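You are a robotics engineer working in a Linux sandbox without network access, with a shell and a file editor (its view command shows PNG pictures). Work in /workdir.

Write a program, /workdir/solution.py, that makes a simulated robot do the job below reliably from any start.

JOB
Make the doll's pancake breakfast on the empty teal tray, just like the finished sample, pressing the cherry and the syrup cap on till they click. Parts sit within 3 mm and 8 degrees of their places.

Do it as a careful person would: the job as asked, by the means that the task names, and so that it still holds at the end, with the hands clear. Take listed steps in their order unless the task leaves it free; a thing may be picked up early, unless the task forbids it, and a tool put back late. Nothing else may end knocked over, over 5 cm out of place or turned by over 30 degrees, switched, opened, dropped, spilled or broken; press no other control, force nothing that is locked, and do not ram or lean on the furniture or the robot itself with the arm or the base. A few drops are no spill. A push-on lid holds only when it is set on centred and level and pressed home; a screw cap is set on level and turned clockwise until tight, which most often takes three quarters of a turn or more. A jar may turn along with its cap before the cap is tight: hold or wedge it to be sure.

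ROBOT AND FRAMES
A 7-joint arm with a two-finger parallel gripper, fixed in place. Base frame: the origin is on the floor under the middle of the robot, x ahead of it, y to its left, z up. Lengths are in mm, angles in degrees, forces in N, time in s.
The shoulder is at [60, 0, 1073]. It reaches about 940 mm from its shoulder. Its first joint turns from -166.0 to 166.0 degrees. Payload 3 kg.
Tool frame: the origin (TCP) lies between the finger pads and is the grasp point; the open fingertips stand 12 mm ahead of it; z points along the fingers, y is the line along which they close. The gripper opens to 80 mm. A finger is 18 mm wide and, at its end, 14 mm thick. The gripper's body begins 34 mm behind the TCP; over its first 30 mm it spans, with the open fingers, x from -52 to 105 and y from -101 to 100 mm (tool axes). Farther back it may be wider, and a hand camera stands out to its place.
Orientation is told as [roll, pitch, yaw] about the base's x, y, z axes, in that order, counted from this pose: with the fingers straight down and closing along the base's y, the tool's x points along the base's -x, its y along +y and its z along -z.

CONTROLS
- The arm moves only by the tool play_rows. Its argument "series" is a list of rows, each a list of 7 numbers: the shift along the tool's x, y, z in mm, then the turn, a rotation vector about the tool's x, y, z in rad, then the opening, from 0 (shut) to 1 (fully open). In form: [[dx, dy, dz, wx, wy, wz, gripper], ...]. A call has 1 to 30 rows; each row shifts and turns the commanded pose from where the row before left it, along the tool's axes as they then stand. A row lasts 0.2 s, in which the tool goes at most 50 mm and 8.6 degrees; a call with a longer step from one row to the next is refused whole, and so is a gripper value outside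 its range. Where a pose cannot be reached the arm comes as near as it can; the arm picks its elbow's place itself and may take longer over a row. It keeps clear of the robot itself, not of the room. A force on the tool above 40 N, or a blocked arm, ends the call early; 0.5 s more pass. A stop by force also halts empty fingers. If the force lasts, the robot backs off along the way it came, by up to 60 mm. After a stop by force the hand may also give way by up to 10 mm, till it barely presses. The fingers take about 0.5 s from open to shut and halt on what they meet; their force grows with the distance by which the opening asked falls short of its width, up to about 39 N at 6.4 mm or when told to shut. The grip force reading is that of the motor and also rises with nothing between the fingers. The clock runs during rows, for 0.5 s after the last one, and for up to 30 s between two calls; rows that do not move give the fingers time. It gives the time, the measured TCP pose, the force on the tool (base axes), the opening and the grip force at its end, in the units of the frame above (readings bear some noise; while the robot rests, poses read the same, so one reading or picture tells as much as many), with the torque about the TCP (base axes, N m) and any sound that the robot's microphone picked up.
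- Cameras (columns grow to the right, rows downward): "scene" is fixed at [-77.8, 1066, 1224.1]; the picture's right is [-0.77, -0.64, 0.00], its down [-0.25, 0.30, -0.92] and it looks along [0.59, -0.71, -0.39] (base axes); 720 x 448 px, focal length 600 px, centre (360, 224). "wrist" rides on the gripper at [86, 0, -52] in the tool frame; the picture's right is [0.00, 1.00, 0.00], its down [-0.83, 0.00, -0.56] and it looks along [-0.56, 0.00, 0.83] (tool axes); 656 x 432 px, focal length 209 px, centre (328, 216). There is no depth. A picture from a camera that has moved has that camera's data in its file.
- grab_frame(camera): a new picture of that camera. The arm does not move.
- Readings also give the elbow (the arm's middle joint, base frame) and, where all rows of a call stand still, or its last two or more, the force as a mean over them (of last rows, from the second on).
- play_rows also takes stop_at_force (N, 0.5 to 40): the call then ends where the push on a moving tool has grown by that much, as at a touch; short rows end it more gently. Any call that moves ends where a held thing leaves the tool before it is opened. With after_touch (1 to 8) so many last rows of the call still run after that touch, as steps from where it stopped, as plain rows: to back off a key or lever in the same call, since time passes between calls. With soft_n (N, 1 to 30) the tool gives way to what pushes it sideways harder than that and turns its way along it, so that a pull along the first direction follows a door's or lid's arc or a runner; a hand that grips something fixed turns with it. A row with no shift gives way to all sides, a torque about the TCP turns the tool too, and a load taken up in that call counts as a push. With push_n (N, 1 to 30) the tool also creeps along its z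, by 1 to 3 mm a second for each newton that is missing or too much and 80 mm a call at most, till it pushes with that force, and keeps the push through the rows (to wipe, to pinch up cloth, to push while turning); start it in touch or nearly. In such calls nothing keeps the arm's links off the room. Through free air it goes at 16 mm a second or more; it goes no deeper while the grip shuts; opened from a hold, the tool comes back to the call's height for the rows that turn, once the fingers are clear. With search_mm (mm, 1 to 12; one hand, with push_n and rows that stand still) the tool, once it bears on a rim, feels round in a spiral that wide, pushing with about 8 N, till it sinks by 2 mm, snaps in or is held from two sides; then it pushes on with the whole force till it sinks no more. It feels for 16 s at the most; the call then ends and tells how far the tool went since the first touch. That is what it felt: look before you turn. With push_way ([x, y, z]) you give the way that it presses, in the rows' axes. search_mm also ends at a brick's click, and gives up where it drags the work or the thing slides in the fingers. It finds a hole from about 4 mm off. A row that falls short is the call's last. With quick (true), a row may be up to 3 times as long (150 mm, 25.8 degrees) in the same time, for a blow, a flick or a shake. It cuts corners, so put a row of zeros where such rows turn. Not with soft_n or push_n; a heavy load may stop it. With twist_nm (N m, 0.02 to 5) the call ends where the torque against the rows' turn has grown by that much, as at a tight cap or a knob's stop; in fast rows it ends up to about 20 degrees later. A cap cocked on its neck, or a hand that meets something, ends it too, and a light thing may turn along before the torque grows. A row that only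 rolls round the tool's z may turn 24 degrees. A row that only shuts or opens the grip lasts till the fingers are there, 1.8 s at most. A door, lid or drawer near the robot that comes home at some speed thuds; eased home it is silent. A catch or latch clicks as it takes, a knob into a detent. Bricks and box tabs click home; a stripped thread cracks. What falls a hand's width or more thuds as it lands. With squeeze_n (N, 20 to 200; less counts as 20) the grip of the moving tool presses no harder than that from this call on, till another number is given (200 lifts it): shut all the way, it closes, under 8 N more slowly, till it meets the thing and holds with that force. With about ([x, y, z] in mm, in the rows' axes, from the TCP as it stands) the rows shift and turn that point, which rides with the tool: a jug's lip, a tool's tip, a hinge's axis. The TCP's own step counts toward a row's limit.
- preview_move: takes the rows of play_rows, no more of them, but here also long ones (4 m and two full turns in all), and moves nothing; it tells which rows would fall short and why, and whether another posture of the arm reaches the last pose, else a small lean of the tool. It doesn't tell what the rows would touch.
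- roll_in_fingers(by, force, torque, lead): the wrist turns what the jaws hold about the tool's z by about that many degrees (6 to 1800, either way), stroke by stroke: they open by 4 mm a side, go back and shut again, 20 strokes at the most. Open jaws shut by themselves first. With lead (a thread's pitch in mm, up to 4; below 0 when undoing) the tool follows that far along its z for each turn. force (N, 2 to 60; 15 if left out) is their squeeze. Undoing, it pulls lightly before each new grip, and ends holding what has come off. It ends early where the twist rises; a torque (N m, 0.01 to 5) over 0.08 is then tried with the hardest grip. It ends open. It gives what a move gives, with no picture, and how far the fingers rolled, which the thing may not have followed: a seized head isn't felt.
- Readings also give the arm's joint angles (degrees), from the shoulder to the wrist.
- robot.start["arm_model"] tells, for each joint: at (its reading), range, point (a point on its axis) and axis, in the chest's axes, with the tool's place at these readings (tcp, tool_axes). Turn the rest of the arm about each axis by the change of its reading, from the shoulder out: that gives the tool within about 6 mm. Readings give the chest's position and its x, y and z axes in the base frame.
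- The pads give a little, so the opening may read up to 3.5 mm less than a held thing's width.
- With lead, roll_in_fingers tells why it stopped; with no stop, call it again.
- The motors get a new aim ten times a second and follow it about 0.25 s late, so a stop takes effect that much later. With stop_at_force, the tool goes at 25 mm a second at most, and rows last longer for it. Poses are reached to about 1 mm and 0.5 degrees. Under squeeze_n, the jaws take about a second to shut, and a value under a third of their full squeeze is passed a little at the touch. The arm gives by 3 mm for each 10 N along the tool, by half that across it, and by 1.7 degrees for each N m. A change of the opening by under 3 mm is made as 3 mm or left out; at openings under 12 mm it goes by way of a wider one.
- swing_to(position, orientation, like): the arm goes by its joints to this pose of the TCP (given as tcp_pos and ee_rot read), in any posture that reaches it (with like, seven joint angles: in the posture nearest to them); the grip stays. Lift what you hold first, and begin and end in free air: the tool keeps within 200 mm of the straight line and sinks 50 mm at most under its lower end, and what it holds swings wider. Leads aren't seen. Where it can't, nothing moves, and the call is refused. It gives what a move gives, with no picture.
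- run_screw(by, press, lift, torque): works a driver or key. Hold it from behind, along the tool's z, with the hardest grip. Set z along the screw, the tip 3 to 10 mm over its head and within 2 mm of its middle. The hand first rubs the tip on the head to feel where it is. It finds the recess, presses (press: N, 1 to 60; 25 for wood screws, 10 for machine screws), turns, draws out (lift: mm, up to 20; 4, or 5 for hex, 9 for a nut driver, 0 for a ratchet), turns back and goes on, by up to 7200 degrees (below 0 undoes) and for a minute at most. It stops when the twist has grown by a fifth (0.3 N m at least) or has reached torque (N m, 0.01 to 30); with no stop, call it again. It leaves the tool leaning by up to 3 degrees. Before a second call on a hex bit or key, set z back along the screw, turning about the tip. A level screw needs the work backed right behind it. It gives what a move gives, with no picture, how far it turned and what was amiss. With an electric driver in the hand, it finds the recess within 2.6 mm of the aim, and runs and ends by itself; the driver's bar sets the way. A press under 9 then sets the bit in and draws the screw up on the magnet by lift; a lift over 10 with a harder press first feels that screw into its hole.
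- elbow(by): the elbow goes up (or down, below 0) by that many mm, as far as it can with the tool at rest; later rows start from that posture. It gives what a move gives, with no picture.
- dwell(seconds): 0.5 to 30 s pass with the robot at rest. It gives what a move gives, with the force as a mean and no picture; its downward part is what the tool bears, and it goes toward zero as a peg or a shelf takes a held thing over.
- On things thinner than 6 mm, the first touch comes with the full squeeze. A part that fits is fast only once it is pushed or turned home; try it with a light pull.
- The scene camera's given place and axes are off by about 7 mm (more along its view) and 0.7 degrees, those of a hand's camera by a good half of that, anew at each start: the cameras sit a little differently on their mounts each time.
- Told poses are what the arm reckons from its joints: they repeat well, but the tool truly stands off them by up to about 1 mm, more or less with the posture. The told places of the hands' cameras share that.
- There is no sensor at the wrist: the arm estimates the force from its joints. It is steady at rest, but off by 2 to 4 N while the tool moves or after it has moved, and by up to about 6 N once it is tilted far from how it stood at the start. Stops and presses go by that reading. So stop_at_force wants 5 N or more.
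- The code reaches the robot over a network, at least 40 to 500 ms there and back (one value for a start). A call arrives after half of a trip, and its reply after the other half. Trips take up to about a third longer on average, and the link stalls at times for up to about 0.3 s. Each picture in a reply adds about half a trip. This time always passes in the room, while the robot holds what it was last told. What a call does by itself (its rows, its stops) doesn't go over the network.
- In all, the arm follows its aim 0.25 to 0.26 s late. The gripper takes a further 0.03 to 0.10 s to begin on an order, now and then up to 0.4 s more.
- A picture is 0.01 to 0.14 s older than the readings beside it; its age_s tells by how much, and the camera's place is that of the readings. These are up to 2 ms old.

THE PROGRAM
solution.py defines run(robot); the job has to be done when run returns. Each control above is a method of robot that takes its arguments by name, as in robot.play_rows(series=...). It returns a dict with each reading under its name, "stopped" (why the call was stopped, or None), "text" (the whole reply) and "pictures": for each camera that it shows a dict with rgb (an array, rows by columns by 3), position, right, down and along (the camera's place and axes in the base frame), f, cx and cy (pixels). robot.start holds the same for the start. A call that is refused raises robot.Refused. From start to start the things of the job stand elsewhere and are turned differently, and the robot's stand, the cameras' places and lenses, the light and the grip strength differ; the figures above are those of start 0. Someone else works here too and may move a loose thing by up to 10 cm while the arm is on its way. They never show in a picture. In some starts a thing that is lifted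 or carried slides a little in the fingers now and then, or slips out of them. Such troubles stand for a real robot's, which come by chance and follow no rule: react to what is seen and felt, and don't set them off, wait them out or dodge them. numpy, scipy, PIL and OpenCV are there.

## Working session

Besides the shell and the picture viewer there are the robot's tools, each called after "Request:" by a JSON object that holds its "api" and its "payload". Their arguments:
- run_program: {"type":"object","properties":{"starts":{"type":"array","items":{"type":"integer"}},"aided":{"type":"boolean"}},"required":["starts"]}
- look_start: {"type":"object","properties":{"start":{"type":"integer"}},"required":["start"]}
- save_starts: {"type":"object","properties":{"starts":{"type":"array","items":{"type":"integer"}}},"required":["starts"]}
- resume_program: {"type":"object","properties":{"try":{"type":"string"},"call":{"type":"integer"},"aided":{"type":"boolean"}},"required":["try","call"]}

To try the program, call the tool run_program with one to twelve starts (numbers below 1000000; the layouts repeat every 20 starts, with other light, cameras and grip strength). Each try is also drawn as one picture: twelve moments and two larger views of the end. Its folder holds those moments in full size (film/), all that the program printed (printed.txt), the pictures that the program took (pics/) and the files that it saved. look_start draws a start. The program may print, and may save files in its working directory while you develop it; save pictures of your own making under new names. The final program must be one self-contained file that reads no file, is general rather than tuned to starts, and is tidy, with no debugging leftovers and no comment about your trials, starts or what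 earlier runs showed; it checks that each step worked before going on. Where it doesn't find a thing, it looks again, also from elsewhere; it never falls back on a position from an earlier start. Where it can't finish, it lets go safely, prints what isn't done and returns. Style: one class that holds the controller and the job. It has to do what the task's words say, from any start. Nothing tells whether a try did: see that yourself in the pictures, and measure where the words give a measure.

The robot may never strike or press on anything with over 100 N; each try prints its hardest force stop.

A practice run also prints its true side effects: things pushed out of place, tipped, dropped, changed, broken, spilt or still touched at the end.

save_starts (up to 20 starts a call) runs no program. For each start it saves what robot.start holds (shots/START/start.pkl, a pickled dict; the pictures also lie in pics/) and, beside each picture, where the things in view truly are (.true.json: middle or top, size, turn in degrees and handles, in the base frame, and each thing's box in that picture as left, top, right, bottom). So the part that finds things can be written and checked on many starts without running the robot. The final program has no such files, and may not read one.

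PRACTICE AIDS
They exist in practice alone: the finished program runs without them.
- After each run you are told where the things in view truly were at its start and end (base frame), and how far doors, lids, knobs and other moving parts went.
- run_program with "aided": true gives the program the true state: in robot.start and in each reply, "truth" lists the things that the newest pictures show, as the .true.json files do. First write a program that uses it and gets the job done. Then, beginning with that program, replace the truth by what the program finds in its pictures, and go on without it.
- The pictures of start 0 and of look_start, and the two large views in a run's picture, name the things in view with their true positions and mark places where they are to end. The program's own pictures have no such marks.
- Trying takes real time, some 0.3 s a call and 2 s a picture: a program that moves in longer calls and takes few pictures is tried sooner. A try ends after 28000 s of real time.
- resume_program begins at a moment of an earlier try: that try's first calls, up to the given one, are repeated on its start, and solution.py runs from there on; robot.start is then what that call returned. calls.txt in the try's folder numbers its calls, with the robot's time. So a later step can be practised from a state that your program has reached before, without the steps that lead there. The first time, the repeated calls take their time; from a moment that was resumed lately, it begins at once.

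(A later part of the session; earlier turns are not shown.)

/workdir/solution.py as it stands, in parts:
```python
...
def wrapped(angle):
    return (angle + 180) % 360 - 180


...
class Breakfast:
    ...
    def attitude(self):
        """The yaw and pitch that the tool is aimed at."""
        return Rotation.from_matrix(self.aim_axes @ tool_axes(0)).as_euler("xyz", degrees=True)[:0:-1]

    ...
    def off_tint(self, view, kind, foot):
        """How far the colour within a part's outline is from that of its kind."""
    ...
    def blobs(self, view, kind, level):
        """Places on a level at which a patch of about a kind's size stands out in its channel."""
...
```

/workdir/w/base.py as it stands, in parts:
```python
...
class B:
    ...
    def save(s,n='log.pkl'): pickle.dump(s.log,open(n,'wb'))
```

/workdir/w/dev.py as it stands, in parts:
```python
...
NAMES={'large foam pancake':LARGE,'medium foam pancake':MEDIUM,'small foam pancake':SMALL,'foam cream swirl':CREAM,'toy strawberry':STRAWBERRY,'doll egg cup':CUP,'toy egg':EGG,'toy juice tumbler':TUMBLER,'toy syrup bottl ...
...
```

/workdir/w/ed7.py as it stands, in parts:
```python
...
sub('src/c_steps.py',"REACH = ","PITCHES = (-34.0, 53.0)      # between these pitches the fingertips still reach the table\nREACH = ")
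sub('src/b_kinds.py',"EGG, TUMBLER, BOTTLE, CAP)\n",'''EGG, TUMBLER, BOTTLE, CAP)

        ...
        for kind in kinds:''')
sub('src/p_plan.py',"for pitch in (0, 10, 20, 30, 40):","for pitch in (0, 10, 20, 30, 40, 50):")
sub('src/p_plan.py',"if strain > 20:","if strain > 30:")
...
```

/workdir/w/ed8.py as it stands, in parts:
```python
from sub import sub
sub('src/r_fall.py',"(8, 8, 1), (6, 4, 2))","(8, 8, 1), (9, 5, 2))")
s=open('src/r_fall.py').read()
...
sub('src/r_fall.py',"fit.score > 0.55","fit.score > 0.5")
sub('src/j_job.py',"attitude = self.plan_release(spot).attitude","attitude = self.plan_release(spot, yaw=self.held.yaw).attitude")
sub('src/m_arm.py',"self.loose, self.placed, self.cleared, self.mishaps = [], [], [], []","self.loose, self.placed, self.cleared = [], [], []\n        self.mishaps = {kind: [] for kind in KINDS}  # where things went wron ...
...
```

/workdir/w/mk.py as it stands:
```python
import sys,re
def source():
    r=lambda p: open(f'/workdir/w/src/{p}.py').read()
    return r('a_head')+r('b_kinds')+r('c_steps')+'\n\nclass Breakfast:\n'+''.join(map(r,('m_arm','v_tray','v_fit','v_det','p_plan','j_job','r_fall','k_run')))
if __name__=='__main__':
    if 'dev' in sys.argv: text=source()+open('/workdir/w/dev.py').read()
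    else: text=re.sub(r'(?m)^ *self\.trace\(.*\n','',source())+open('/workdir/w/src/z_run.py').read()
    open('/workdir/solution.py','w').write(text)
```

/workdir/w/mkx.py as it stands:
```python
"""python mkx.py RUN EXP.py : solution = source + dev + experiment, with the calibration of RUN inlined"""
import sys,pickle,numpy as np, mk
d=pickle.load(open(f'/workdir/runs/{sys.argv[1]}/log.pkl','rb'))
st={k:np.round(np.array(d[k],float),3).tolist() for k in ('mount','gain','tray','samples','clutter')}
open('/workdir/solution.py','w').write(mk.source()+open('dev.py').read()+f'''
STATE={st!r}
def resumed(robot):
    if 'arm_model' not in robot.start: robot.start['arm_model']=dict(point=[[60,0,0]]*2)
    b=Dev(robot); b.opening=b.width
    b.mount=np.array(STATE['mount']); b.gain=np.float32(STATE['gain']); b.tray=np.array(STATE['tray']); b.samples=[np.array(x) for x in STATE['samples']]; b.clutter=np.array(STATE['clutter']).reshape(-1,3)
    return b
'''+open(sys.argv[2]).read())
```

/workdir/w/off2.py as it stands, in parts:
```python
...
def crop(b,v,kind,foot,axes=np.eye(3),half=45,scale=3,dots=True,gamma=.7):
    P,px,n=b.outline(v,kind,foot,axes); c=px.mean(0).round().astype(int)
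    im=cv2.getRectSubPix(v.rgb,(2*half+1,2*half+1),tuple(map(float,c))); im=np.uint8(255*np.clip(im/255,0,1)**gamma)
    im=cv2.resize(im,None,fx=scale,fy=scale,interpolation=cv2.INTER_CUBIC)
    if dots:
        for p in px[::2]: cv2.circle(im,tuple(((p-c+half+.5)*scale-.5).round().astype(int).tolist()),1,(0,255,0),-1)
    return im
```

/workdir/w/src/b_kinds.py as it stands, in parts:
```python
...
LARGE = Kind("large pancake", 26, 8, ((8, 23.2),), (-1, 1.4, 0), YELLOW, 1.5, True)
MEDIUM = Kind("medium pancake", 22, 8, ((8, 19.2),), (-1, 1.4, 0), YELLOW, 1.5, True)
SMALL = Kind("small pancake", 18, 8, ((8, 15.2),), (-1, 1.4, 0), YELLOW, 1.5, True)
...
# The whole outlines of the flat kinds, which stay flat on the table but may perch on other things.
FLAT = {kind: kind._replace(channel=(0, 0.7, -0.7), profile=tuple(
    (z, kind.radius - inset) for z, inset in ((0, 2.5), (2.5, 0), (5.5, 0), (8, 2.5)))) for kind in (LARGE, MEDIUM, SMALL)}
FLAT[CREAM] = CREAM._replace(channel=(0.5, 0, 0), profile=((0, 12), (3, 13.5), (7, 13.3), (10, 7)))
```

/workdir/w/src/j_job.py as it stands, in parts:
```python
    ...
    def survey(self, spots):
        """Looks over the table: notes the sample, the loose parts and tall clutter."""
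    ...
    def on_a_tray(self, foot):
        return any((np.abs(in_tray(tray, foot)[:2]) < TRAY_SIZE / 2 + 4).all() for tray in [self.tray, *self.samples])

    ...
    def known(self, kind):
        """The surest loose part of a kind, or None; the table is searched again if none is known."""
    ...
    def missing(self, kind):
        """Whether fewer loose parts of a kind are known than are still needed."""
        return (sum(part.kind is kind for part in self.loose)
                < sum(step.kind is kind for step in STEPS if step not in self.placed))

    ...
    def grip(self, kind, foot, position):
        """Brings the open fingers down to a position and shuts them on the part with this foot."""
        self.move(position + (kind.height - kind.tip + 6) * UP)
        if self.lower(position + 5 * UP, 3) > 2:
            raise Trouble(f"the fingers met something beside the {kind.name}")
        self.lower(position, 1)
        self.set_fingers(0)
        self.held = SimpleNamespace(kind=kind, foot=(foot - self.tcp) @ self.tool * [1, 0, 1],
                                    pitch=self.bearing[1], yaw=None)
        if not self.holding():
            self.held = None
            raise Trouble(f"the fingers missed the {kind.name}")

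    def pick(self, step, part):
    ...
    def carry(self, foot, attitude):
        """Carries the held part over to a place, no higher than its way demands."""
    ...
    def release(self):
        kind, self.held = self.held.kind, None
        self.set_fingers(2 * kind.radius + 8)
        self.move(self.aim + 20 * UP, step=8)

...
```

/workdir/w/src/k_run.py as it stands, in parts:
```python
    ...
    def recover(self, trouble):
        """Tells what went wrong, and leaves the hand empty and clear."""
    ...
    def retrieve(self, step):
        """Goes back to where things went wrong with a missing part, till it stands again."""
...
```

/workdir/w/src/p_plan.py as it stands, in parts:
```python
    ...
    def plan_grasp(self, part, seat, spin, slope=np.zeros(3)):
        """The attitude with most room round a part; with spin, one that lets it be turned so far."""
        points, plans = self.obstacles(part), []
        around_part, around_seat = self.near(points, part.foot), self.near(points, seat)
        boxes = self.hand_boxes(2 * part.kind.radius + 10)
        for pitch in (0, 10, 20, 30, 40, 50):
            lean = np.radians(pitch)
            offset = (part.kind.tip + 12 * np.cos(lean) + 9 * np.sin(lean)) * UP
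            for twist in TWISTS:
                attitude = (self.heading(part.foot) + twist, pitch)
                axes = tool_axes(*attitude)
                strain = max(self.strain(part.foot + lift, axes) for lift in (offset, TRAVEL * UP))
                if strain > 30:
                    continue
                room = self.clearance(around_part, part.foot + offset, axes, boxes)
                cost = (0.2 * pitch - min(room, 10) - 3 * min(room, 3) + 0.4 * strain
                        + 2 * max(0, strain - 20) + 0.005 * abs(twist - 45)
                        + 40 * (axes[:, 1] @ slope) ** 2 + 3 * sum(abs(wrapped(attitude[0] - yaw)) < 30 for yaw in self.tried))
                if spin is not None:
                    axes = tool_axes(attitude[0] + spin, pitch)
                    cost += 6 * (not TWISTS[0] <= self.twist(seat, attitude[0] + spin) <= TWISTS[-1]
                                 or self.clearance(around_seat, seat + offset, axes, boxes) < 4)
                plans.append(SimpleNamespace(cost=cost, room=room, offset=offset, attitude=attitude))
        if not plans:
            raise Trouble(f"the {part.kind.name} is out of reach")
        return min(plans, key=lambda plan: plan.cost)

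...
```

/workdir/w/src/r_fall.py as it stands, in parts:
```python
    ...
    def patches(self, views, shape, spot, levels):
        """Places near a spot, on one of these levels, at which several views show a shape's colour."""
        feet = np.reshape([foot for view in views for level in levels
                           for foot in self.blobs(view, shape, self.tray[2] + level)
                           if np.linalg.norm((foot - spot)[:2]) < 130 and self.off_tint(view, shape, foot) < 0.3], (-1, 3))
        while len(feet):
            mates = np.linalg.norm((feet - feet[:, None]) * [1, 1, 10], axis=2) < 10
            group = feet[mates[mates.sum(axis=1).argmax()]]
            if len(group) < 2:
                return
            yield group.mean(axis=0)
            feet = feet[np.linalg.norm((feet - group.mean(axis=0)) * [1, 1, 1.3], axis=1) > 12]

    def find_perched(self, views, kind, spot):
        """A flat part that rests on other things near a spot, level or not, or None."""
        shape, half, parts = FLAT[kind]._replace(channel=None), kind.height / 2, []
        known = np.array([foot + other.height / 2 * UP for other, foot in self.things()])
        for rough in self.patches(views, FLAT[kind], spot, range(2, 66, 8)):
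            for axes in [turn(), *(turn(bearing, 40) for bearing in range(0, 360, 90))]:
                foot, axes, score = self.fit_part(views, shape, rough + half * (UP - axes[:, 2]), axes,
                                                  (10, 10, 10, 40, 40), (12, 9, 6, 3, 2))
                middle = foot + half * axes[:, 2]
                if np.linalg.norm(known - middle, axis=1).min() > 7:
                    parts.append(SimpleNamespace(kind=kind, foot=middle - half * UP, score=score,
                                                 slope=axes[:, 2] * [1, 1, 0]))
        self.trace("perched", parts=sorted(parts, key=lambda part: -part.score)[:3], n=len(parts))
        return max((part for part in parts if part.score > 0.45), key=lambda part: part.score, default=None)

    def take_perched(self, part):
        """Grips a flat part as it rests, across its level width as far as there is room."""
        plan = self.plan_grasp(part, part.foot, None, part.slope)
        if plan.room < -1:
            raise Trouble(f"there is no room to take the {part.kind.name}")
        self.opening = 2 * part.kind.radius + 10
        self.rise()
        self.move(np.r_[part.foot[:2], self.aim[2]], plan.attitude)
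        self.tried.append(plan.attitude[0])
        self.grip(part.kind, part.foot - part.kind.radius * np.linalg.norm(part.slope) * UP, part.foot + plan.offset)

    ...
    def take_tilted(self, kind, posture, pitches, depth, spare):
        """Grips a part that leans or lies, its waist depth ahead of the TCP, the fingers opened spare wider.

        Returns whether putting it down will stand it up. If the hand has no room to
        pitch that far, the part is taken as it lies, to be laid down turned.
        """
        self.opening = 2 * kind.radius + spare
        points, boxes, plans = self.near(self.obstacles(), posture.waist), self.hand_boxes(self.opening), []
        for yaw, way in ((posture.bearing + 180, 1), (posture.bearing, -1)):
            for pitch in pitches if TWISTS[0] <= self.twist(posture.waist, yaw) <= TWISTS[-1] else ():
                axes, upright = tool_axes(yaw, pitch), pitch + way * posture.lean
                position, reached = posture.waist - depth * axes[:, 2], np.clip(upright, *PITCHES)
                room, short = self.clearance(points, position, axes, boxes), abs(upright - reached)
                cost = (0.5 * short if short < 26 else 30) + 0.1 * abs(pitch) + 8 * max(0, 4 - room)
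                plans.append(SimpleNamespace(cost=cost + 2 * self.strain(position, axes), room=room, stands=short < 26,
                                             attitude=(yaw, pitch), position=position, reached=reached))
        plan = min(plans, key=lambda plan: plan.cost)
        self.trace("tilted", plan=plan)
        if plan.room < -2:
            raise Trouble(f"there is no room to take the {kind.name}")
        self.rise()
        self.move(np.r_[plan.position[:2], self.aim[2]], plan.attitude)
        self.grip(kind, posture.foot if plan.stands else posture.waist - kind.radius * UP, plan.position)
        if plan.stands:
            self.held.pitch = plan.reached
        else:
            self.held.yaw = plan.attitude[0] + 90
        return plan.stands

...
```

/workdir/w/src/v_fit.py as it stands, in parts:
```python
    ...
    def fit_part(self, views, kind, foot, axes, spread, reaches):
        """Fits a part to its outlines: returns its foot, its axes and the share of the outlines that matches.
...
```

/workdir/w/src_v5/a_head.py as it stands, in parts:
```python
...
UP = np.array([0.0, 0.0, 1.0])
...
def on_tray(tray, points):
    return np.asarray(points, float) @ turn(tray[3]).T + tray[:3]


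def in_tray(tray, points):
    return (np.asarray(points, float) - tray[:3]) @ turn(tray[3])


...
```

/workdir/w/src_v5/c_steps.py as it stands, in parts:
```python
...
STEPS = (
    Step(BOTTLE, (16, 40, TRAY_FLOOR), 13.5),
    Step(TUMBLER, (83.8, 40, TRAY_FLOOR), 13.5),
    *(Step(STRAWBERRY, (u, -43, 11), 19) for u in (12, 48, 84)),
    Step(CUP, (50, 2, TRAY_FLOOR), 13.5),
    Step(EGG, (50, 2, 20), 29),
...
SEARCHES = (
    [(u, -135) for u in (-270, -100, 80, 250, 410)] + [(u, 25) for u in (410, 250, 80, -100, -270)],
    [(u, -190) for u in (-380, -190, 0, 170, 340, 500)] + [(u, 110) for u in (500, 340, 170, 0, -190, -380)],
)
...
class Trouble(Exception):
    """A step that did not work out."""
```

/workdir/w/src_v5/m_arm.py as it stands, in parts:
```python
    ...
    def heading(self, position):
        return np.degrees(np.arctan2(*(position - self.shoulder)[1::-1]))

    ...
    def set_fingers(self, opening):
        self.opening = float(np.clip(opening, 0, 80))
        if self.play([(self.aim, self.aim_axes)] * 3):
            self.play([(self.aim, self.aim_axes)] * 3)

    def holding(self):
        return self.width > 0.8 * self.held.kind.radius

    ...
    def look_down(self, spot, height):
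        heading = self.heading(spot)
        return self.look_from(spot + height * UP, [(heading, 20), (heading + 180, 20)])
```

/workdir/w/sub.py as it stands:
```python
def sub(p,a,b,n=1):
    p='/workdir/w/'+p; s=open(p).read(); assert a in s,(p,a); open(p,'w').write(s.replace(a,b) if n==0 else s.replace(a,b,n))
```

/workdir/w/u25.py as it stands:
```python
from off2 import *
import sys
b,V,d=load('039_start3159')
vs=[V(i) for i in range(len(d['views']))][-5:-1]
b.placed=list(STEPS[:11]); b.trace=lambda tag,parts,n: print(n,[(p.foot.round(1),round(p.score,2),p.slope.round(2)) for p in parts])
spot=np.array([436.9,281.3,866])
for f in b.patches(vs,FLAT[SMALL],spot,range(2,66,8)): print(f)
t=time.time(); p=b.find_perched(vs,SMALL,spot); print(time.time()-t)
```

```bash
cd /workdir/w; cat >> u25.py <<'E'
ax=Rotation.align_vectors([np.r_[p.slope[:2],np.sqrt(1-p.slope@p.slope)]],[UP])[0].as_matrix(); foot=p.foot+4*UP-4*ax[:,2]
rows=[]
for ch in (None,(0,.7,-.7)):
  for prof in (((0,15.5),(2.5,18),(5.5,18),(8,15.5)),((0,16),(2,17.8),(6,17.8),(8,16)),((0,17),(1,17.8),(7,17.8),(8,17)),((0,17.5),(8,17.5)),((0,15.2),(2,17.2),(4,18),(6,17.2),(8,15.2))):
    k=SMALL._replace(channel=ch,profile=prof); f,a,s=b.fit_part(vs,k,foot,ax,(10,10,10,40,40),(6,3,2)); print(ch,prof,f+4*a[:,2],a[:,2],round(s,2))
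ims=[crop(b,v,FLAT[SMALL],foot,ax,half=35,scale=4) for v in vs]
Image.fromarray(np.hstack(ims)).save('a.png')
E
python u25.py | tail -10
```

```text
None ((0, 15.5), (2.5, 18), (5.5, 18), (8, 15.5)) [452.73 247.18 785.88] [-0.12  0.68  0.72] 0.53
None ((0, 16), (2, 17.8), (6, 17.8), (8, 16)) [452.67 247.22 786.03] [-0.12  0.71  0.7 ] 0.54
None ((0, 17), (1, 17.8), (7, 17.8), (8, 17)) [452.9  247.35 786.22] [-0.14  0.75  0.64] 0.53
None ((0, 17.5), (8, 17.5)) [452.96 247.28 786.73] [-0.13  0.77  0.63] 0.51
None ((0, 15.2), (2, 17.2), (4, 18), (6, 17.2), (8, 15.2)) [452.61 247.11 786.21] [-0.11  0.66  0.74] 0.56
(0, 0.7, -0.7) ((0, 15.5), (2.5, 18), (5.5, 18), (8, 15.5)) [452.51 247.21 785.43] [-0.1   0.67  0.74] 0.68
(0, 0.7, -0.7) ((0, 16), (2, 17.8), (6, 17.8), (8, 16)) [452.5  247.18 785.67] [-0.09  0.69  0.72] 0.73
(0, 0.7, -0.7) ((0, 17), (1, 17.8), (7, 17.8), (8, 17)) [452.45 247.36 785.86] [-0.09  0.74  0.66] 0.67
(0, 0.7, -0.7) ((0, 17.5), (8, 17.5)) [452.56 247.37 786.08] [-0.09  0.76  0.64] 0.61
(0, 0.7, -0.7) ((0, 15.2), (2, 17.2), (4, 18), (6, 17.2), (8, 15.2)) [452.66 247.17 785.92] [-0.08  0.65  0.76] 0.76
```

View /workdir/w/a.png

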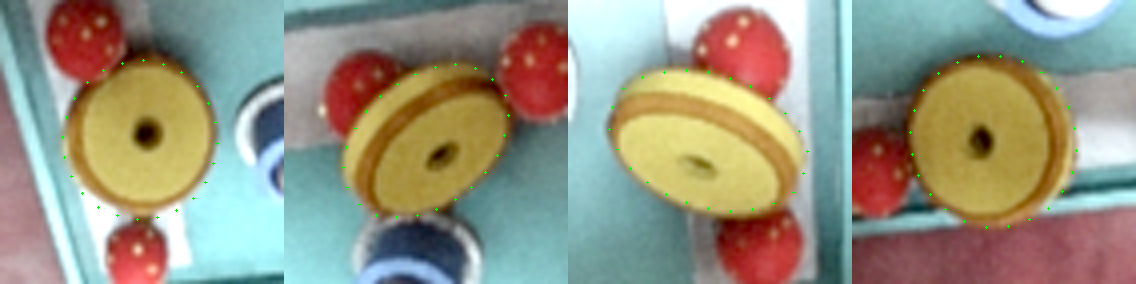

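```bash
cd /workdir/w; python - <<'E'
from sub import sub
sub('src/b_kinds.py','''FLAT = {kind: kind._replace(channel=(0, 0.7, -0.7), profile=tuple(
    (z, kind.radius - inset) for z, inset in ((0, 2.5), (2.5, 0), (5.5, 0), (8, 2.5)))) for kind in (LARGE, MEDIUM, SMALL)}
''','''FLAT = {kind: kind._replace(channel=(0, 0.7, -0.7), profile=(
    (0, kind.radius - 2), (2, kind.radius - 0.3), (6, kind.radius - 0.3), (8, kind.radius - 2)))
    for kind in (LARGE, MEDIUM, SMALL)}
''')
f='src/r_fall.py'
sub(f,"shape, half, parts = FLAT[kind]._replace(channel=None), kind.height / 2, []","half, parts = kind.height / 2, []")
sub(f,"self.fit_part(views, shape, rough + half","self.fit_part(views, FLAT[kind], rough + half")
E
python mkx.py 038_start3159 x11.py; python -m py_compile ../solution.py
```

```text
(no output)
```

Request:
{"api": "resume_program", "payload": {"try": "038_start3159", "call": 332, "aided": true}}

```text
start 3159: the program crashed; ended at 682 s after 54 calls; force stops 0; side effects: none; picture: runs/040_start3159/film.png
truly, at the start (base frame, mm): doll breakfast tray middle [453.0, 297.0, 799.0], turned -45.0 degrees; large foam pancake middle [328.0, 412.0, 764.0], turned -28.0 degrees; large foam pancake middle [674.0, 102.0, 764.0], turned -179.0 degrees; medium foam pancake middle [426.0, 142.0, 764.0], turned 157.0 degrees; medium foam pancake middle [276.0, 341.0, 764.0], turned -47.0 degrees; small foam pancake middle [598.0, 76.0, 764.0], turned 133.0 degrees; small foam pancake middle [566.0, -31.0, 764.0], turned 60.0 degrees; foam cream swirl middle [344.0, 194.0, 765.0], turned 62.0 degrees; toy strawberry middle [648.0, 183.0, 770.0], turned 116.0 degrees; toy strawberry middle [556.0, 126.0, 770.0], turned 178.0 degrees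; toy strawberry middle [366.0, 238.0, 770.0], turned 168.0 degrees; doll egg cup middle [486.0, 22.0, 770.0], turned -89.0 degrees; toy egg middle [523.0, 60.0, 771.0], turned -142.0 degrees; toy juice tumbler middle [589.0, 235.0, 776.0], turned 143.0 degrees; toy syrup bottle middle [655.0, -44.0, 781.0], turned 32.0 degrees; toy cherry middle [391.0, 442.0, 768.0], turned 169.0 degrees
truly, at the end (base frame, mm): doll breakfast tray middle [452.0, 297.0, 799.0], turned -45.0 degrees; large foam pancake middle [413.0, 336.0, 785.0], turned -39.0 degrees; large foam pancake middle [413.0, 335.0, 777.0], turned -104.0 degrees; medium foam pancake middle [413.0, 336.0, 801.0], turned -130.0 degrees; medium foam pancake middle [413.0, 336.0, 793.0], turned -14.0 degrees; small foam pancake middle [594.0, 69.0, 764.0], turned 126.0 degrees; small foam pancake middle [649.0, 182.0, 764.0], turned -6.0 degrees; foam cream swirl middle [344.0, 194.0, 765.0], turned 62.0 degrees; toy strawberry middle [456.0, 233.0, 781.0], turned -10.0 degrees; toy strawberry middle [481.0, 207.0, 781.0], turned 45.0 degrees; toy strawberry middle [430.0, 258.0, 781.0], turned -45.0 degrees; doll egg cup middle [489.0, 263.0, 779.0], turned -111.0 degrees; toy egg middle [490.0, 264.0, 791.0], turned 131.0 degrees; toy juice tumbler middle [539.0, 266.0, 785.0], turned 13.0 degrees; toy syrup bottle middle [492.0, 314.0, 790.0], turned -45.0 degrees; toy cherry middle [391.0, 442.0, 768.0], turned 169.0 degrees
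dropped 23 [('panca', [-54, 0, 49], 0)]
  after 44 []
Traceback (most recent call last):
  File "solution.py", line 1336, in run
    b.carry(on_tray(b.tray,(u,v,93)),(b.heading(b.tray[:3])+40,0)); b.held=None; b.set_fingers(60)
    ~~~~~~~^^^^^^^^^^^^^^^^^^^^^^^^^^^^^^^^^^^^^^^^^^^^^^^^^^^^^^^
  File "solution.py", line 905, in carry
    self.move(np.r_[self.aim[:2], height], step=15)
    ~~~~~~~~~^^^^^^^^^^^^^^^^^^^^^^^^^^^^^^^^^^^^^^
  File "solution.py", line 248, in move
    raise Trouble(f"the {kind.name} slipped out")
<run_path>.Trouble: the small pancake slipped out
```

```bash
cd /workdir/w; grep -n "perched\|grasp" ../runs/040_start3159/trace.txt | cut -c1-330; grep "grasp" ../runs/038_start5010/trace.txt | cut -c1-90
cat > x11.py <<'E'
def run(robot):
    b=resumed(robot); N=9
    b.cleared=[np.r_[p,760.] for p in ((308,527),(447,202),(295,356),(417,266),(256,448),(747,166),(475,107),(668,256),(545,247))]
    b.placed=list(STEPS[:N]); b.survey(SEARCHES[0])
    def state(tag):
        b.look_down(on_tray(b.tray,(0,-40,0)),240); T=b.robot.truth
        tops=[on_tray(b.tray,np.add(s.seat,(0,0,s.kind.height/2))) for s in b.placed]
        print(tag,b.robot.n,[(t['name'].split()[-1][:5],in_tray(b.tray,t['centre']).round().astype(int).tolist(),t['tilt']) for t in T if t['name'] in NAMES and (t['tilt']>5 or (b.on_a_tray(np.array(t['centre'])) and np.linalg.norm(np.array(tops)-t['centre'],axis=1).min()>2.6))],flush=True)
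    def fetch(step,spot):
        state('dropped'); b.mishaps[step.kind]=[spot]; b.tried=[]; b.retrieve(step); state('  after'); return not b.missing(step.kind)
    try:
        for k,u,v in ((9,60,-62),(9,-20,-25),(11,45,-12),(9,-95,-30),(11,-62,-14),(9,75,-20),(13,30,-45),(13,-50,-22),(9,10,10),(13,-20,-63)):
            step=STEPS[k]; b.tried=[]
            for _ in range(3):
                try: b.pick(step,b.known(step.kind)); break
                except Trouble as e: b.recover(e)
            b.carry(on_tray(b.tray,(u,v,93)),(b.heading(b.tray[:3])+40,0)); b.held=None; b.set_fingers(70)
            if not fetch(step,b.tcp): break
    finally:
        pickle.dump(dict(views=b.views,mount=b.mount,gain=b.gain,tray=b.tray,samples=b.samples,clutter=b.clutter),open('log.pkl','wb'))
E
python mkx.py 038_start5010 x11.py
```

```text
2:[31 p15 t635] perched parts=({kind=small pancake foot=[413.8,335.1,804.6] score=0.57 slope=[0.1,-0.1,0.0]},{kind=small pancake foot=[414.1,335.7,804.6] score=0.56 slope=[0.1,-0.1,0.0]},{kind=small pancake foot=[414.1,335.6,804.6] score=0.56 slope=[0.1,-0.1,0.0]}) n=25
3:[31 p15 t635] grasp kind=small pancake at=[413.8,335.1,804.6] score=0.57 room=1.96 att=(113.43,10)
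4:[44 p16 t668] grasp kind=small pancake at=[597.0,76.1,760.1] score=0.74 room=35.10 att=(53.06,0)
[40 p18 t74] grasp kind=syrup bottle at=[545.3,246.3,759.6] score=0.85 room=23.69 att=(71.
[63 p24 t141] grasp kind=tumbler at=[669.2,256.1,759.8] score=0.69 room=41.79 att=(67.80,0
[84 p28 t173] grasp kind=strawberry at=[417.6,266.0,759.7] score=0.96 room=12.34 att=(81.6
[105 p32 t206] grasp kind=strawberry at=[295.3,355.7,759.7] score=0.82 room=11.43 att=(101
[126 p36 t241] grasp kind=strawberry at=[256.4,448.3,759.6] score=0.80 room=10.47 att=(121
[148 p40 t279] grasp kind=egg cup at=[747.9,165.1,759.7] score=0.86 room=48.88 att=(58.49,
[169 p44 t311] grasp kind=egg at=[475.3,106.7,759.7] score=0.91 room=35.95 att=(59.41,0)
[197 p52 t356] grasp kind=large pancake at=[308.0,527.7,759.9] score=0.99 room=10.62 att=(
[218 p56 t395] grasp kind=large pancake at=[447.9,201.7,759.8] score=0.99 room=40.81 att=(
[241 p60 t433] grasp kind=medium pancake at=[608.6,199.1,759.8] score=1.00 room=50.00 att=
[264 p64 t471] grasp kind=medium pancake at=[339.5,309.5,759.8] score=1.00 room=10.48 att=
[284 p68 t499] grasp kind=small pancake at=[555.5,124.2,759.9] score=1.00 room=27.85 att=(
[304 p72 t530] grasp kind=small pancake at=[564.6,324.0,759.9] score=0.97 room=10.64 att=(
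[323 p76 t559] grasp kind=cream at=[237.3,368.1,759.7] score=0.99 room=30.64 att=(109.29,0
[342 p80 t586] grasp kind=cherry at=[301.7,258.5,759.7] score=0.96 room=40.28 att=(91.94,0
[360 p84 t611] grasp kind=syrup cap at=[574.1,62.2,759.7] score=0.95 room=50.00 att=(51.90
```

Request:
{"api": "resume_program", "payload": {"try": "038_start5010", "call": 241, "aided": true}}

```text
start 5010: the program ran to its end; ended at 732 s after 132 calls; force stops 0; side effects: bf pancake is still touched; picture: runs/041_start5010/film.png
truly, at the start (base frame, mm): doll breakfast tray middle [411.0, 406.0, 799.0], turned -46.0 degrees; large foam pancake middle [308.0, 527.0, 764.0], turned -125.0 degrees; large foam pancake middle [447.0, 202.0, 764.0], turned -19.0 degrees; medium foam pancake middle [608.0, 199.0, 764.0], turned -28.0 degrees; medium foam pancake middle [339.0, 309.0, 764.0], turned -66.0 degrees; small foam pancake middle [555.0, 124.0, 764.0], turned -70.0 degrees; small foam pancake middle [564.0, 324.0, 764.0], turned 91.0 degrees; foam cream swirl middle [237.0, 368.0, 765.0], turned 118.0 degrees; toy strawberry middle [295.0, 356.0, 770.0], turned -105.0 degrees; toy strawberry middle [417.0, 266.0, 770.0], turned 66.0 degrees; toy strawberry middle [256.0, 448.0, 770.0], turned 37.0 degrees; doll egg cup middle [747.0, 166.0, 770.0], turned 11.0 degrees; toy egg middle [475.0, 107.0, 771.0], turned -69.0 degrees; toy juice tumbler middle [668.0, 256.0, 776.0], turned -65.0 degrees; toy syrup bottle middle [545.0, 247.0, 781.0], turned 177.0 degrees; toy cherry middle [302.0, 258.0, 768.0], turned -48.0 degrees
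truly, at the end (base frame, mm): doll breakfast tray middle [412.0, 406.0, 799.0], turned -46.0 degrees; large foam pancake middle [373.0, 446.0, 777.0], turned -109.0 degrees; large foam pancake middle [373.0, 446.0, 785.0], turned 34.0 degrees; medium foam pancake middle [668.0, 256.0, 764.0], turned -161.0 degrees; medium foam pancake middle [449.0, 198.0, 764.0], turned 128.0 degrees; small foam pancake middle [426.0, 427.0, 906.0], turned -136.0 degrees; small foam pancake middle [564.0, 324.0, 764.0], turned 91.0 degrees; foam cream swirl middle [237.0, 368.0, 765.0], turned 118.0 degrees; toy strawberry middle [414.0, 341.0, 781.0], turned 103.0 degrees; toy strawberry middle [389.0, 367.0, 781.0], turned -155.0 degrees; toy strawberry middle [439.0, 315.0, 781.0], turned -124.0 degrees; doll egg cup middle [448.0, 371.0, 779.0], turned 81.0 degrees; toy egg middle [448.0, 372.0, 791.0], turned -165.0 degrees; toy juice tumbler middle [499.0, 373.0, 785.0], turned -148.0 degrees; toy syrup bottle middle [451.0, 422.0, 790.0], turned -48.0 degrees; toy cherry middle [302.0, 258.0, 768.0], turned -48.0 degrees
dropped 35 [('panca', [49, -102, 8], 167)]
  after 57 [('panca', [286, 80, 4], 180)]
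dropped 71 [('panca', [286, 80, 4], 180), ('panca', [-21, -27, 22], 29)]
  after 93 [('panca', [286, 80, 4], 180)]
dropped 107 [('panca', [286, 80, 4], 180), ('panca', [38, -28, 23], 137)]
the fingers missed the small pancake
  after 132 [('panca', [286, 80, 4], 180), ('panca', [-5, 25, 146], 90)]
```

```bash
cd /workdir/w; grep -n "perched\|trouble" ../runs/041_start5010/trace.txt | cut -c1-140; grep -n "grasp" ../runs/041_start5010/trace.txt | cut -c1-140; python - <<'E'
from sub import sub
sub('src/j_job.py','''        if not self.holding():
            self.held = None
            raise Trouble(f"the fingers missed''','''        if not self.holding():
            self.release()
            raise Trouble(f"the fingers missed''')
sub('x11.py','((9,60,-62),(9,-20,-25),(11,45,-12),(9,-95,-30),(11,-62,-14),(9,75,-20),(13,30,-45),(13,-50,-22),(9,10,10),(13,-20,-63))','((13,-50,-26),(9,-85,-35),(11,-62,-14),(13,32,-40),(9,75,-20),(11,10,0),(9,-60,-70))')
sub('x11.py','if not fetch(step,b.tcp): break','fetch(step,b.tcp)')
sub('x11.py','''            for _ in range(3):
                try: b.pick(step,b.known(step.kind)); break
                except Trouble as e: b.recover(e)
''','''            for _ in range(3):
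                parts=[p for p in b.loose if p.kind is step.kind]
                if not parts: break
                try: b.pick(step,b.known(step.kind)); break
                except Trouble as e: b.recover(e)
            if not b.held: continue
''')
E
python mkx.py 038_start5010 x11.py
```

```text
5:[43 p17 t534] perched parts=({kind=medium pancake foot=[371.0,300.2,763.3] score=0.50 slope=[-0.1,-0.0,0.0]},{kind=medium pancake foot=[37
10:[79 p25 t611] perched parts=({kind=medium pancake foot=[379.0,402.4,778.4] score=0.59 slope=[0.1,-0.5,0.0]},{kind=medium pancake foot=[37
15:[115 p33 t690] perched parts=({kind=small pancake foot=[418.8,358.5,779.6] score=0.72 slope=[0.2,0.7,0.0]},{kind=small pancake foot=[418.
17:[121 p33 t707] trouble text=the fingers missed the small pancake
18:[130 p37 t721] perched parts=({kind=small pancake foot=[386.4,438.5,784.0] score=0.42 slope=[0.7,-0.5,0.0]},{kind=small pancake foot=[386
2:[21 p10 t468] grasp kind=medium pancake at=[608.5,199.3,759.8] score=0.97 room=50.00 att=(64.97,0)
6:[43 p17 t534] grasp kind=medium pancake at=[371.0,300.2,763.3] score=0.50 room=4.61 att=(4.00,0)
7:[57 p18 t574] grasp kind=medium pancake at=[339.3,309.4,759.8] score=0.90 room=10.64 att=(87.94,0)
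11:[79 p25 t611] grasp kind=medium pancake at=[379.0,402.4,778.4] score=0.59 room=3.23 att=(96.60,0)
12:[93 p26 t652] grasp kind=small pancake at=[555.0,124.0,759.8] score=0.99 room=27.49 att=(59.07,0)
16:[115 p33 t690] grasp kind=small pancake at=[418.8,358.5,779.6] score=0.72 room=3.54 att=(219.98,20)
```

Request:
{"api": "resume_program", "payload": {"try": "038_start5010", "call": 241, "aided": true}}

```text
start 5010: the program ran to its end; ended at 1383 s after 399 calls; force stops 5, the hardest at 40 N; side effects: none; picture: runs/042_start5010/film.png
truly, at the start (base frame, mm): doll breakfast tray middle [411.0, 406.0, 799.0], turned -46.0 degrees; large foam pancake middle [308.0, 527.0, 764.0], turned -125.0 degrees; large foam pancake middle [447.0, 202.0, 764.0], turned -19.0 degrees; medium foam pancake middle [608.0, 199.0, 764.0], turned -28.0 degrees; medium foam pancake middle [339.0, 309.0, 764.0], turned -66.0 degrees; small foam pancake middle [555.0, 124.0, 764.0], turned -70.0 degrees; small foam pancake middle [564.0, 324.0, 764.0], turned 91.0 degrees; foam cream swirl middle [237.0, 368.0, 765.0], turned 118.0 degrees; toy strawberry middle [295.0, 356.0, 770.0], turned -105.0 degrees; toy strawberry middle [417.0, 266.0, 770.0], turned 66.0 degrees; toy strawberry middle [256.0, 448.0, 770.0], turned 37.0 degrees; doll egg cup middle [747.0, 166.0, 770.0], turned 11.0 degrees; toy egg middle [475.0, 107.0, 771.0], turned -69.0 degrees; toy juice tumbler middle [668.0, 256.0, 776.0], turned -65.0 degrees; toy syrup bottle middle [545.0, 247.0, 781.0], turned 177.0 degrees; toy cherry middle [302.0, 258.0, 768.0], turned -48.0 degrees
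truly, at the end (base frame, mm): doll breakfast tray middle [389.0, 412.0, 799.0], turned -34.0 degrees; large foam pancake middle [343.0, 443.0, 777.0], turned -95.0 degrees; large foam pancake middle [344.0, 443.0, 785.0], turned 46.0 degrees; medium foam pancake middle [609.0, 200.0, 764.0], turned -150.0 degrees; medium foam pancake middle [467.0, 353.0, 777.0], turned 27.0 degrees; small foam pancake middle [235.0, 369.0, 764.0], turned 174.0 degrees; small foam pancake middle [383.0, 407.0, 775.0], turned 82.0 degrees; foam cream swirl middle [750.0, 166.0, 765.0], turned 115.0 degrees; toy strawberry middle [405.0, 349.0, 781.0], turned 91.0 degrees; toy strawberry middle [375.0, 370.0, 781.0], turned -137.0 degrees; toy strawberry middle [435.0, 329.0, 781.0], turned -134.0 degrees; doll egg cup middle [432.0, 385.0, 779.0], turned 90.0 degrees; toy egg middle [431.0, 386.0, 791.0], turned -120.0 degrees; toy juice tumbler middle [481.0, 398.0, 785.0], turned -133.0 degrees; toy syrup bottle middle [424.0, 437.0, 790.0], turned -34.0 degrees; toy cherry middle [302.0, 258.0, 768.0], turned -48.0 degrees
he force on the tool passed its limit at 40 N (the readings are from after the stop); the commanded pose is now the measured one)
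  after 285 [('panca', [-75, -24, 17], 0), ('panca', [-74, -23, 25], 0), ('panca', [80, 1, 18], 166), ('panca', [-96, -153, 4], 180), ('swirl', [407, 76, 5], 180), ('straw', [36, -45, 21], 0), ('straw', [0, -52, 21], 0), ('straw', [71, -37, 21], 0), ('cup', [29, 0, 19], 0), ('egg', [28, 0, 31], 0), ('tumbl', [54, 44, 25], 0), ('bottl', [-14, 30, 30], 0)]
dropped 299 [('panca', [-75, -24, 17], 0), ('panca', [-74, -23, 25], 0), ('panca', [80, 1, 18], 166), ('panca', [-96, -153, 4], 180), ('panca', [-22, -23, 16], 171), ('swirl', [407, 76, 5], 180), ('straw', [36, -45, 21], 0), ('straw', [0, -52, 21], 0), ('straw', [71, -37, 21], 0), ('cup', [29, 0, 19], 0), ('egg', [28, 0, 31], 0), ('tumbl', [54, 44, 25], 0), ('bottl', [-14, 30, 30], 0)]
the fingers missed the small pancake
the fingers missed the small pancake
the arm was held up (stopped in row 4: the force on the tool passed its limit at 40 N (the readings are from after the stop); the commanded pose is now the measured one)
there is no room to take the small pancake
  after 353 [('panca', [-75, -24, 17], 0), ('panca', [-74, -23, 25], 0), ('panca', [76, 3, 17], 168), ('panca', [-96, -153, 4], 180), ('panca', [-21, -20, 15], 171), ('swirl', [407, 76, 5], 180), ('straw', [36, -45, 21], 0), ('straw', [0, -52, 21], 0), ('straw', [71, -37, 21], 0), ('cup', [29, 0, 19], 0), ('egg', [28, 0, 31], 0), ('tumbl', [54, 44, 25], 0), ('bottl', [-14, 30, 30], 0)]
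dropped 367 [('panca', [-75, -24, 17], 0), ('panca', [-74, -23, 25], 0), ('panca', [76, 3, 17], 168), ('panca', [-96, -153, 4], 180), ('panca', [-21, -20, 15], 171), ('swirl', [407, 76, 5], 180), ('straw', [36, -45, 21], 0), ('straw', [0, -52, 21], 0), ('straw', [71, -37, 21], 0), ('cup', [29, 0, 19], 0), ('egg', [28, 0, 31], 0), ('tumbl', [54, 44, 25], 0), ('bottl', [-14, 30, 30], 0)]
the arm was held up (stopped in row 4: the force on the tool passed its limit at 40 N (the readings are from after the stop); the commanded pose is now the measured one)
  after 399 [('panca', [-75, -24, 17], 0), ('panca', [-74, -23, 25], 0), ('panca', [76, 3, 17], 168), ('panca', [-96, -153, 4], 180), ('panca', [-21, -20, 15], 171), ('swirl', [407, 76, 5], 180), ('straw', [36, -45, 21], 0), ('straw', [0, -52, 21], 0), ('straw', [71, -37, 21], 0), ('cup', [29, 0, 19], 0), ('egg', [28, 0, 31], 0), ('tumbl', [54, 44, 25], 0), ('bottl', [-14, 30, 30], 0)]
```

```bash
cd /workdir/runs/042_start5010; cut -c1-210 printed.txt | head -14; grep -n "perched\|trouble" trace.txt | cut -c1-130 | head -20; grep -n "grasp" trace.txt | cut -c1-130 | head -12; grep "its limit" moves.txt | cut -c1-130
```

```text
dropped 35 [('swirl', [-47, -52, 19], 174)]
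  after 57 [('swirl', [406, 73, 5], 180)]
dropped 72 [('panca', [-84, -37, 16], 10), ('swirl', [406, 73, 5], 180)]
there is no room to take the medium pancake
  after 102 [('swirl', [406, 73, 5], 180)]
dropped 116 [('panca', [-72, -42, 17], 167), ('swirl', [406, 73, 5], 180)]
  after 137 [('panca', [-96, -153, 4], 180), ('swirl', [406, 73, 5], 180)]
dropped 152 [('panca', [-96, -153, 4], 180), ('swirl', [33, -40, 25], 146), ('straw', [50, -43, 22], 7)]
the fingers missed the cream
the fingers missed the cream
  after 208 [('panca', [-96, -153, 4], 180), ('swirl', [407, 76, 5], 180), ('straw', [47, -46, 21], 0), ('straw', [83, -46, 21], 0), ('cup', [49, -1, 19], 0), ('tumbl', [84, 37, 25], 0)]
dropped 222 [('panca', [75, -17, 23], 31), ('panca', [-96, -153, 4], 180), ('swirl', [407, 76, 5], 180), ('straw', [47, -46, 21], 0), ('straw', [83, -46, 21], 0), ('cup', [49, -1, 19], 0), ('tumbl', [84, 37, 25
the fingers missed the medium pancake
the fingers missed the medium pancake
5:[43 p17 t530] perched parts=({kind=cream foot=[342.7,404.3,775.1] score=0.88 slope=[0.1,0.0,0.0]},{kind=cream foot=[342.7,404.3,
10:[80 p25 t614] perched parts=({kind=medium pancake foot=[330.3,440.9,771.4] score=0.56 slope=[0.1,-0.0,0.0]},{kind=medium pancak
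12:[80 p25 t614] trouble text=there is no room to take the medium pancake
13:[88 p29 t631] perched parts=({kind=medium pancake foot=[330.3,440.5,771.5] score=0.54 slope=[0.1,-0.1,0.0]},{kind=medium pancak
18:[124 p37 t714] perched parts=({kind=small pancake foot=[334.1,430.1,769.7] score=0.54 slope=[0.3,0.1,0.0]},{kind=small pancake 
23:[161 p45 t789] perched parts=({kind=cream foot=[406.3,355.4,782.0] score=0.90 slope=[-0.0,0.5,0.0]},{kind=cream foot=[406.3,355
25:[169 p45 t812] trouble text=the fingers missed the cream
26:[178 p49 t828] perched parts=({kind=cream foot=[406.9,356.0,779.4] score=0.77 slope=[-0.4,-0.9,-0.0]},{kind=cream foot=[407.8,3
28:[185 p49 t856] trouble text=the fingers missed the cream
29:[194 p53 t874] perched parts=({kind=cream foot=[384.6,392.2,774.3] score=0.57 slope=[-0.3,0.4,0.0]},{kind=cream foot=[384.6,392
34:[230 p61 t961] perched parts=({kind=medium pancake foot=[452.6,340.5,778.9] score=0.62 slope=[0.2,-0.5,0.0]},{kind=medium panca
36:[237 p61 t985] trouble text=the fingers missed the medium pancake
37:[246 p65 t1001] perched parts=({kind=medium pancake foot=[450.0,341.5,779.5] score=0.68 slope=[0.4,-0.4,0.0]},{kind=medium panc
39:[254 p65 t1027] trouble text=the fingers missed the medium pancake
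40:[263 p69 t1043] perched parts=({kind=medium pancake foot=[376.8,441.1,785.4] score=0.48 slope=[0.1,-0.2,0.0]},{kind=medium panc
42:[269 p69 t1066] trouble text=the medium pancake slipped out
43:[279 p73 t1084] perched parts=({kind=medium pancake foot=[468.7,349.2,774.6] score=0.77 slope=[-0.2,0.1,0.0]},{kind=medium panc
45:[282 p73 t1101] trouble text=the arm was held up (stopped in row 4: the force on the tool passed its limit at 40 N (the reading
49:[307 p81 t1145] perched parts=({kind=small pancake foot=[465.7,350.4,779.2] score=0.49 slope=[-0.3,0.2,0.0]},{kind=small pancak
51:[314 p81 t1169] trouble text=the fingers missed the small pancake
2:[21 p10 t468] grasp kind=cream at=[237.4,367.8,759.7] score=0.96 room=32.39 att=(109.26,0)
6:[43 p17 t530] grasp kind=cream at=[342.7,404.3,775.1] score=0.88 room=7.63 att=(225.05,30)
7:[57 p18 t575] grasp kind=medium pancake at=[339.9,308.9,759.8] score=1.00 room=10.68 att=(87.83,0)
11:[80 p25 t614] grasp kind=medium pancake at=[330.3,440.9,771.4] score=0.56 room=-1.08 att=(43.50,0)
14:[88 p29 t631] grasp kind=medium pancake at=[330.3,440.5,771.5] score=0.54 room=-0.79 att=(158.48,10)
15:[102 p30 t674] grasp kind=small pancake at=[554.9,123.9,759.8] score=1.00 room=27.46 att=(59.06,0)
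19:[124 p37 t714] grasp kind=small pancake at=[334.1,430.1,769.7] score=0.54 room=1.14 att=(197.50,40)
20:[137 p38 t746] grasp kind=cream at=[747.0,166.0,760.0] score=0.50 room=42.87 att=(58.59,0)
24:[161 p45 t789] grasp kind=cream at=[406.3,355.4,782.0] score=0.90 room=5.38 att=(145.75,0)
27:[178 p49 t828] grasp kind=cream at=[406.9,356.0,779.4] score=0.77 room=-0.13 att=(85.75,30)
30:[194 p53 t874] grasp kind=cream at=[384.6,392.2,774.3] score=0.57 room=1.15 att=(-44.60,0)
31:[208 p54 t923] grasp kind=medium pancake at=[447.2,199.8,760.0] score=1.00 room=50.00 att=(72.31,0)
166 3 None 808.6 [406.2, 357.1, 797.7] [-0.2, 0.1, 145.9] [-1.8, -0.8, 2.5] 6.8 23.8 q -7.6  stopped in row 2: the force on the to
251 3 None 1021.7 [450.7, 341.2, 797.2] [-0.2, -0.1, 56.1] [0.1, -1.4, 3.2] 21.2 3.9 q -9.1  stopped in row 1: the force on the to
282 4 None 1101.4 [468.3, 350.1, 815.1] [-0.1, 9.7, 170.4] [-2.4, -3.0, 4.0] 53.7 0.1 q -2.9  stopped in row 4: the force on the t
341 4 None 1242.5 [464.1, 355.6, 814.4] [0.1, 0.0, -13.6] [0.0, -0.3, 3.1] 46.6 0.0 q -14.9  stopped in row 4: the force on the to
377 4 None 1327.1 [322.5, 397.5, 804.6] [-0.1, 0.2, 171.8] [1.2, 0.1, 0.4] 53.0 0.1 q 6.2  stopped in row 4: the force on the tool
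```

```bash
cd /workdir/w; python - <<'E'
from sub import sub
f='src/r_fall.py'
sub(f,'''        feet = np.reshape([foot for view in views for level in levels
                           for foot in self.blobs(view, shape, self.tray[2] + level)
                           if np.linalg.norm((foot - spot)[:2]) < 130 and self.off_tint(view, shape, foot) < 0.3], (-1, 3))
''','''        feet = np.array([foot for view in views for level in levels
                         for foot in self.blobs(view, shape, self.tray[2] + level)
                         if np.linalg.norm((foot - spot)[:2]) < 130 and self.off_tint(view, shape, foot) < 0.3])
''')
sub(f,'if part.score > 0.45), key','if part.score > 0.5), key')
sub(f,'''        if plan.room < -1:
            raise Trouble(f"there is no room to take the {part.kind.name}")''','''        if plan.room < -2:
            raise Trouble(f"there is no room to take the {part.kind.name}")''')
f='src/p_plan.py'
sub(f,'''        """The attitude with most room round a part; with spin, one that lets it be turned so far."""''','''        """The attitude with most room round a part; with spin, one that lets it be turned so far.

        slope is the level part of a leaning part's axis: the fingers then close across it.
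        """''')
sub(f,'+ 40 * (axes[:, 1] @ slope) ** 2 + 3 * sum(abs(wrapped(attitude[0] - yaw)) < 30 for yaw in self.tried))','+ 150 * (axes[:, 1] @ slope) ** 2\n                        + 3 * sum(abs(wrapped(attitude[0] - yaw)) < 30 for yaw in self.tried))')
E
python mk.py; python -m py_compile ../solution.py; awk 'length>120 {print FNR": "length}' ../solution.py; python mk.py dev
```

```text
(no output)
```

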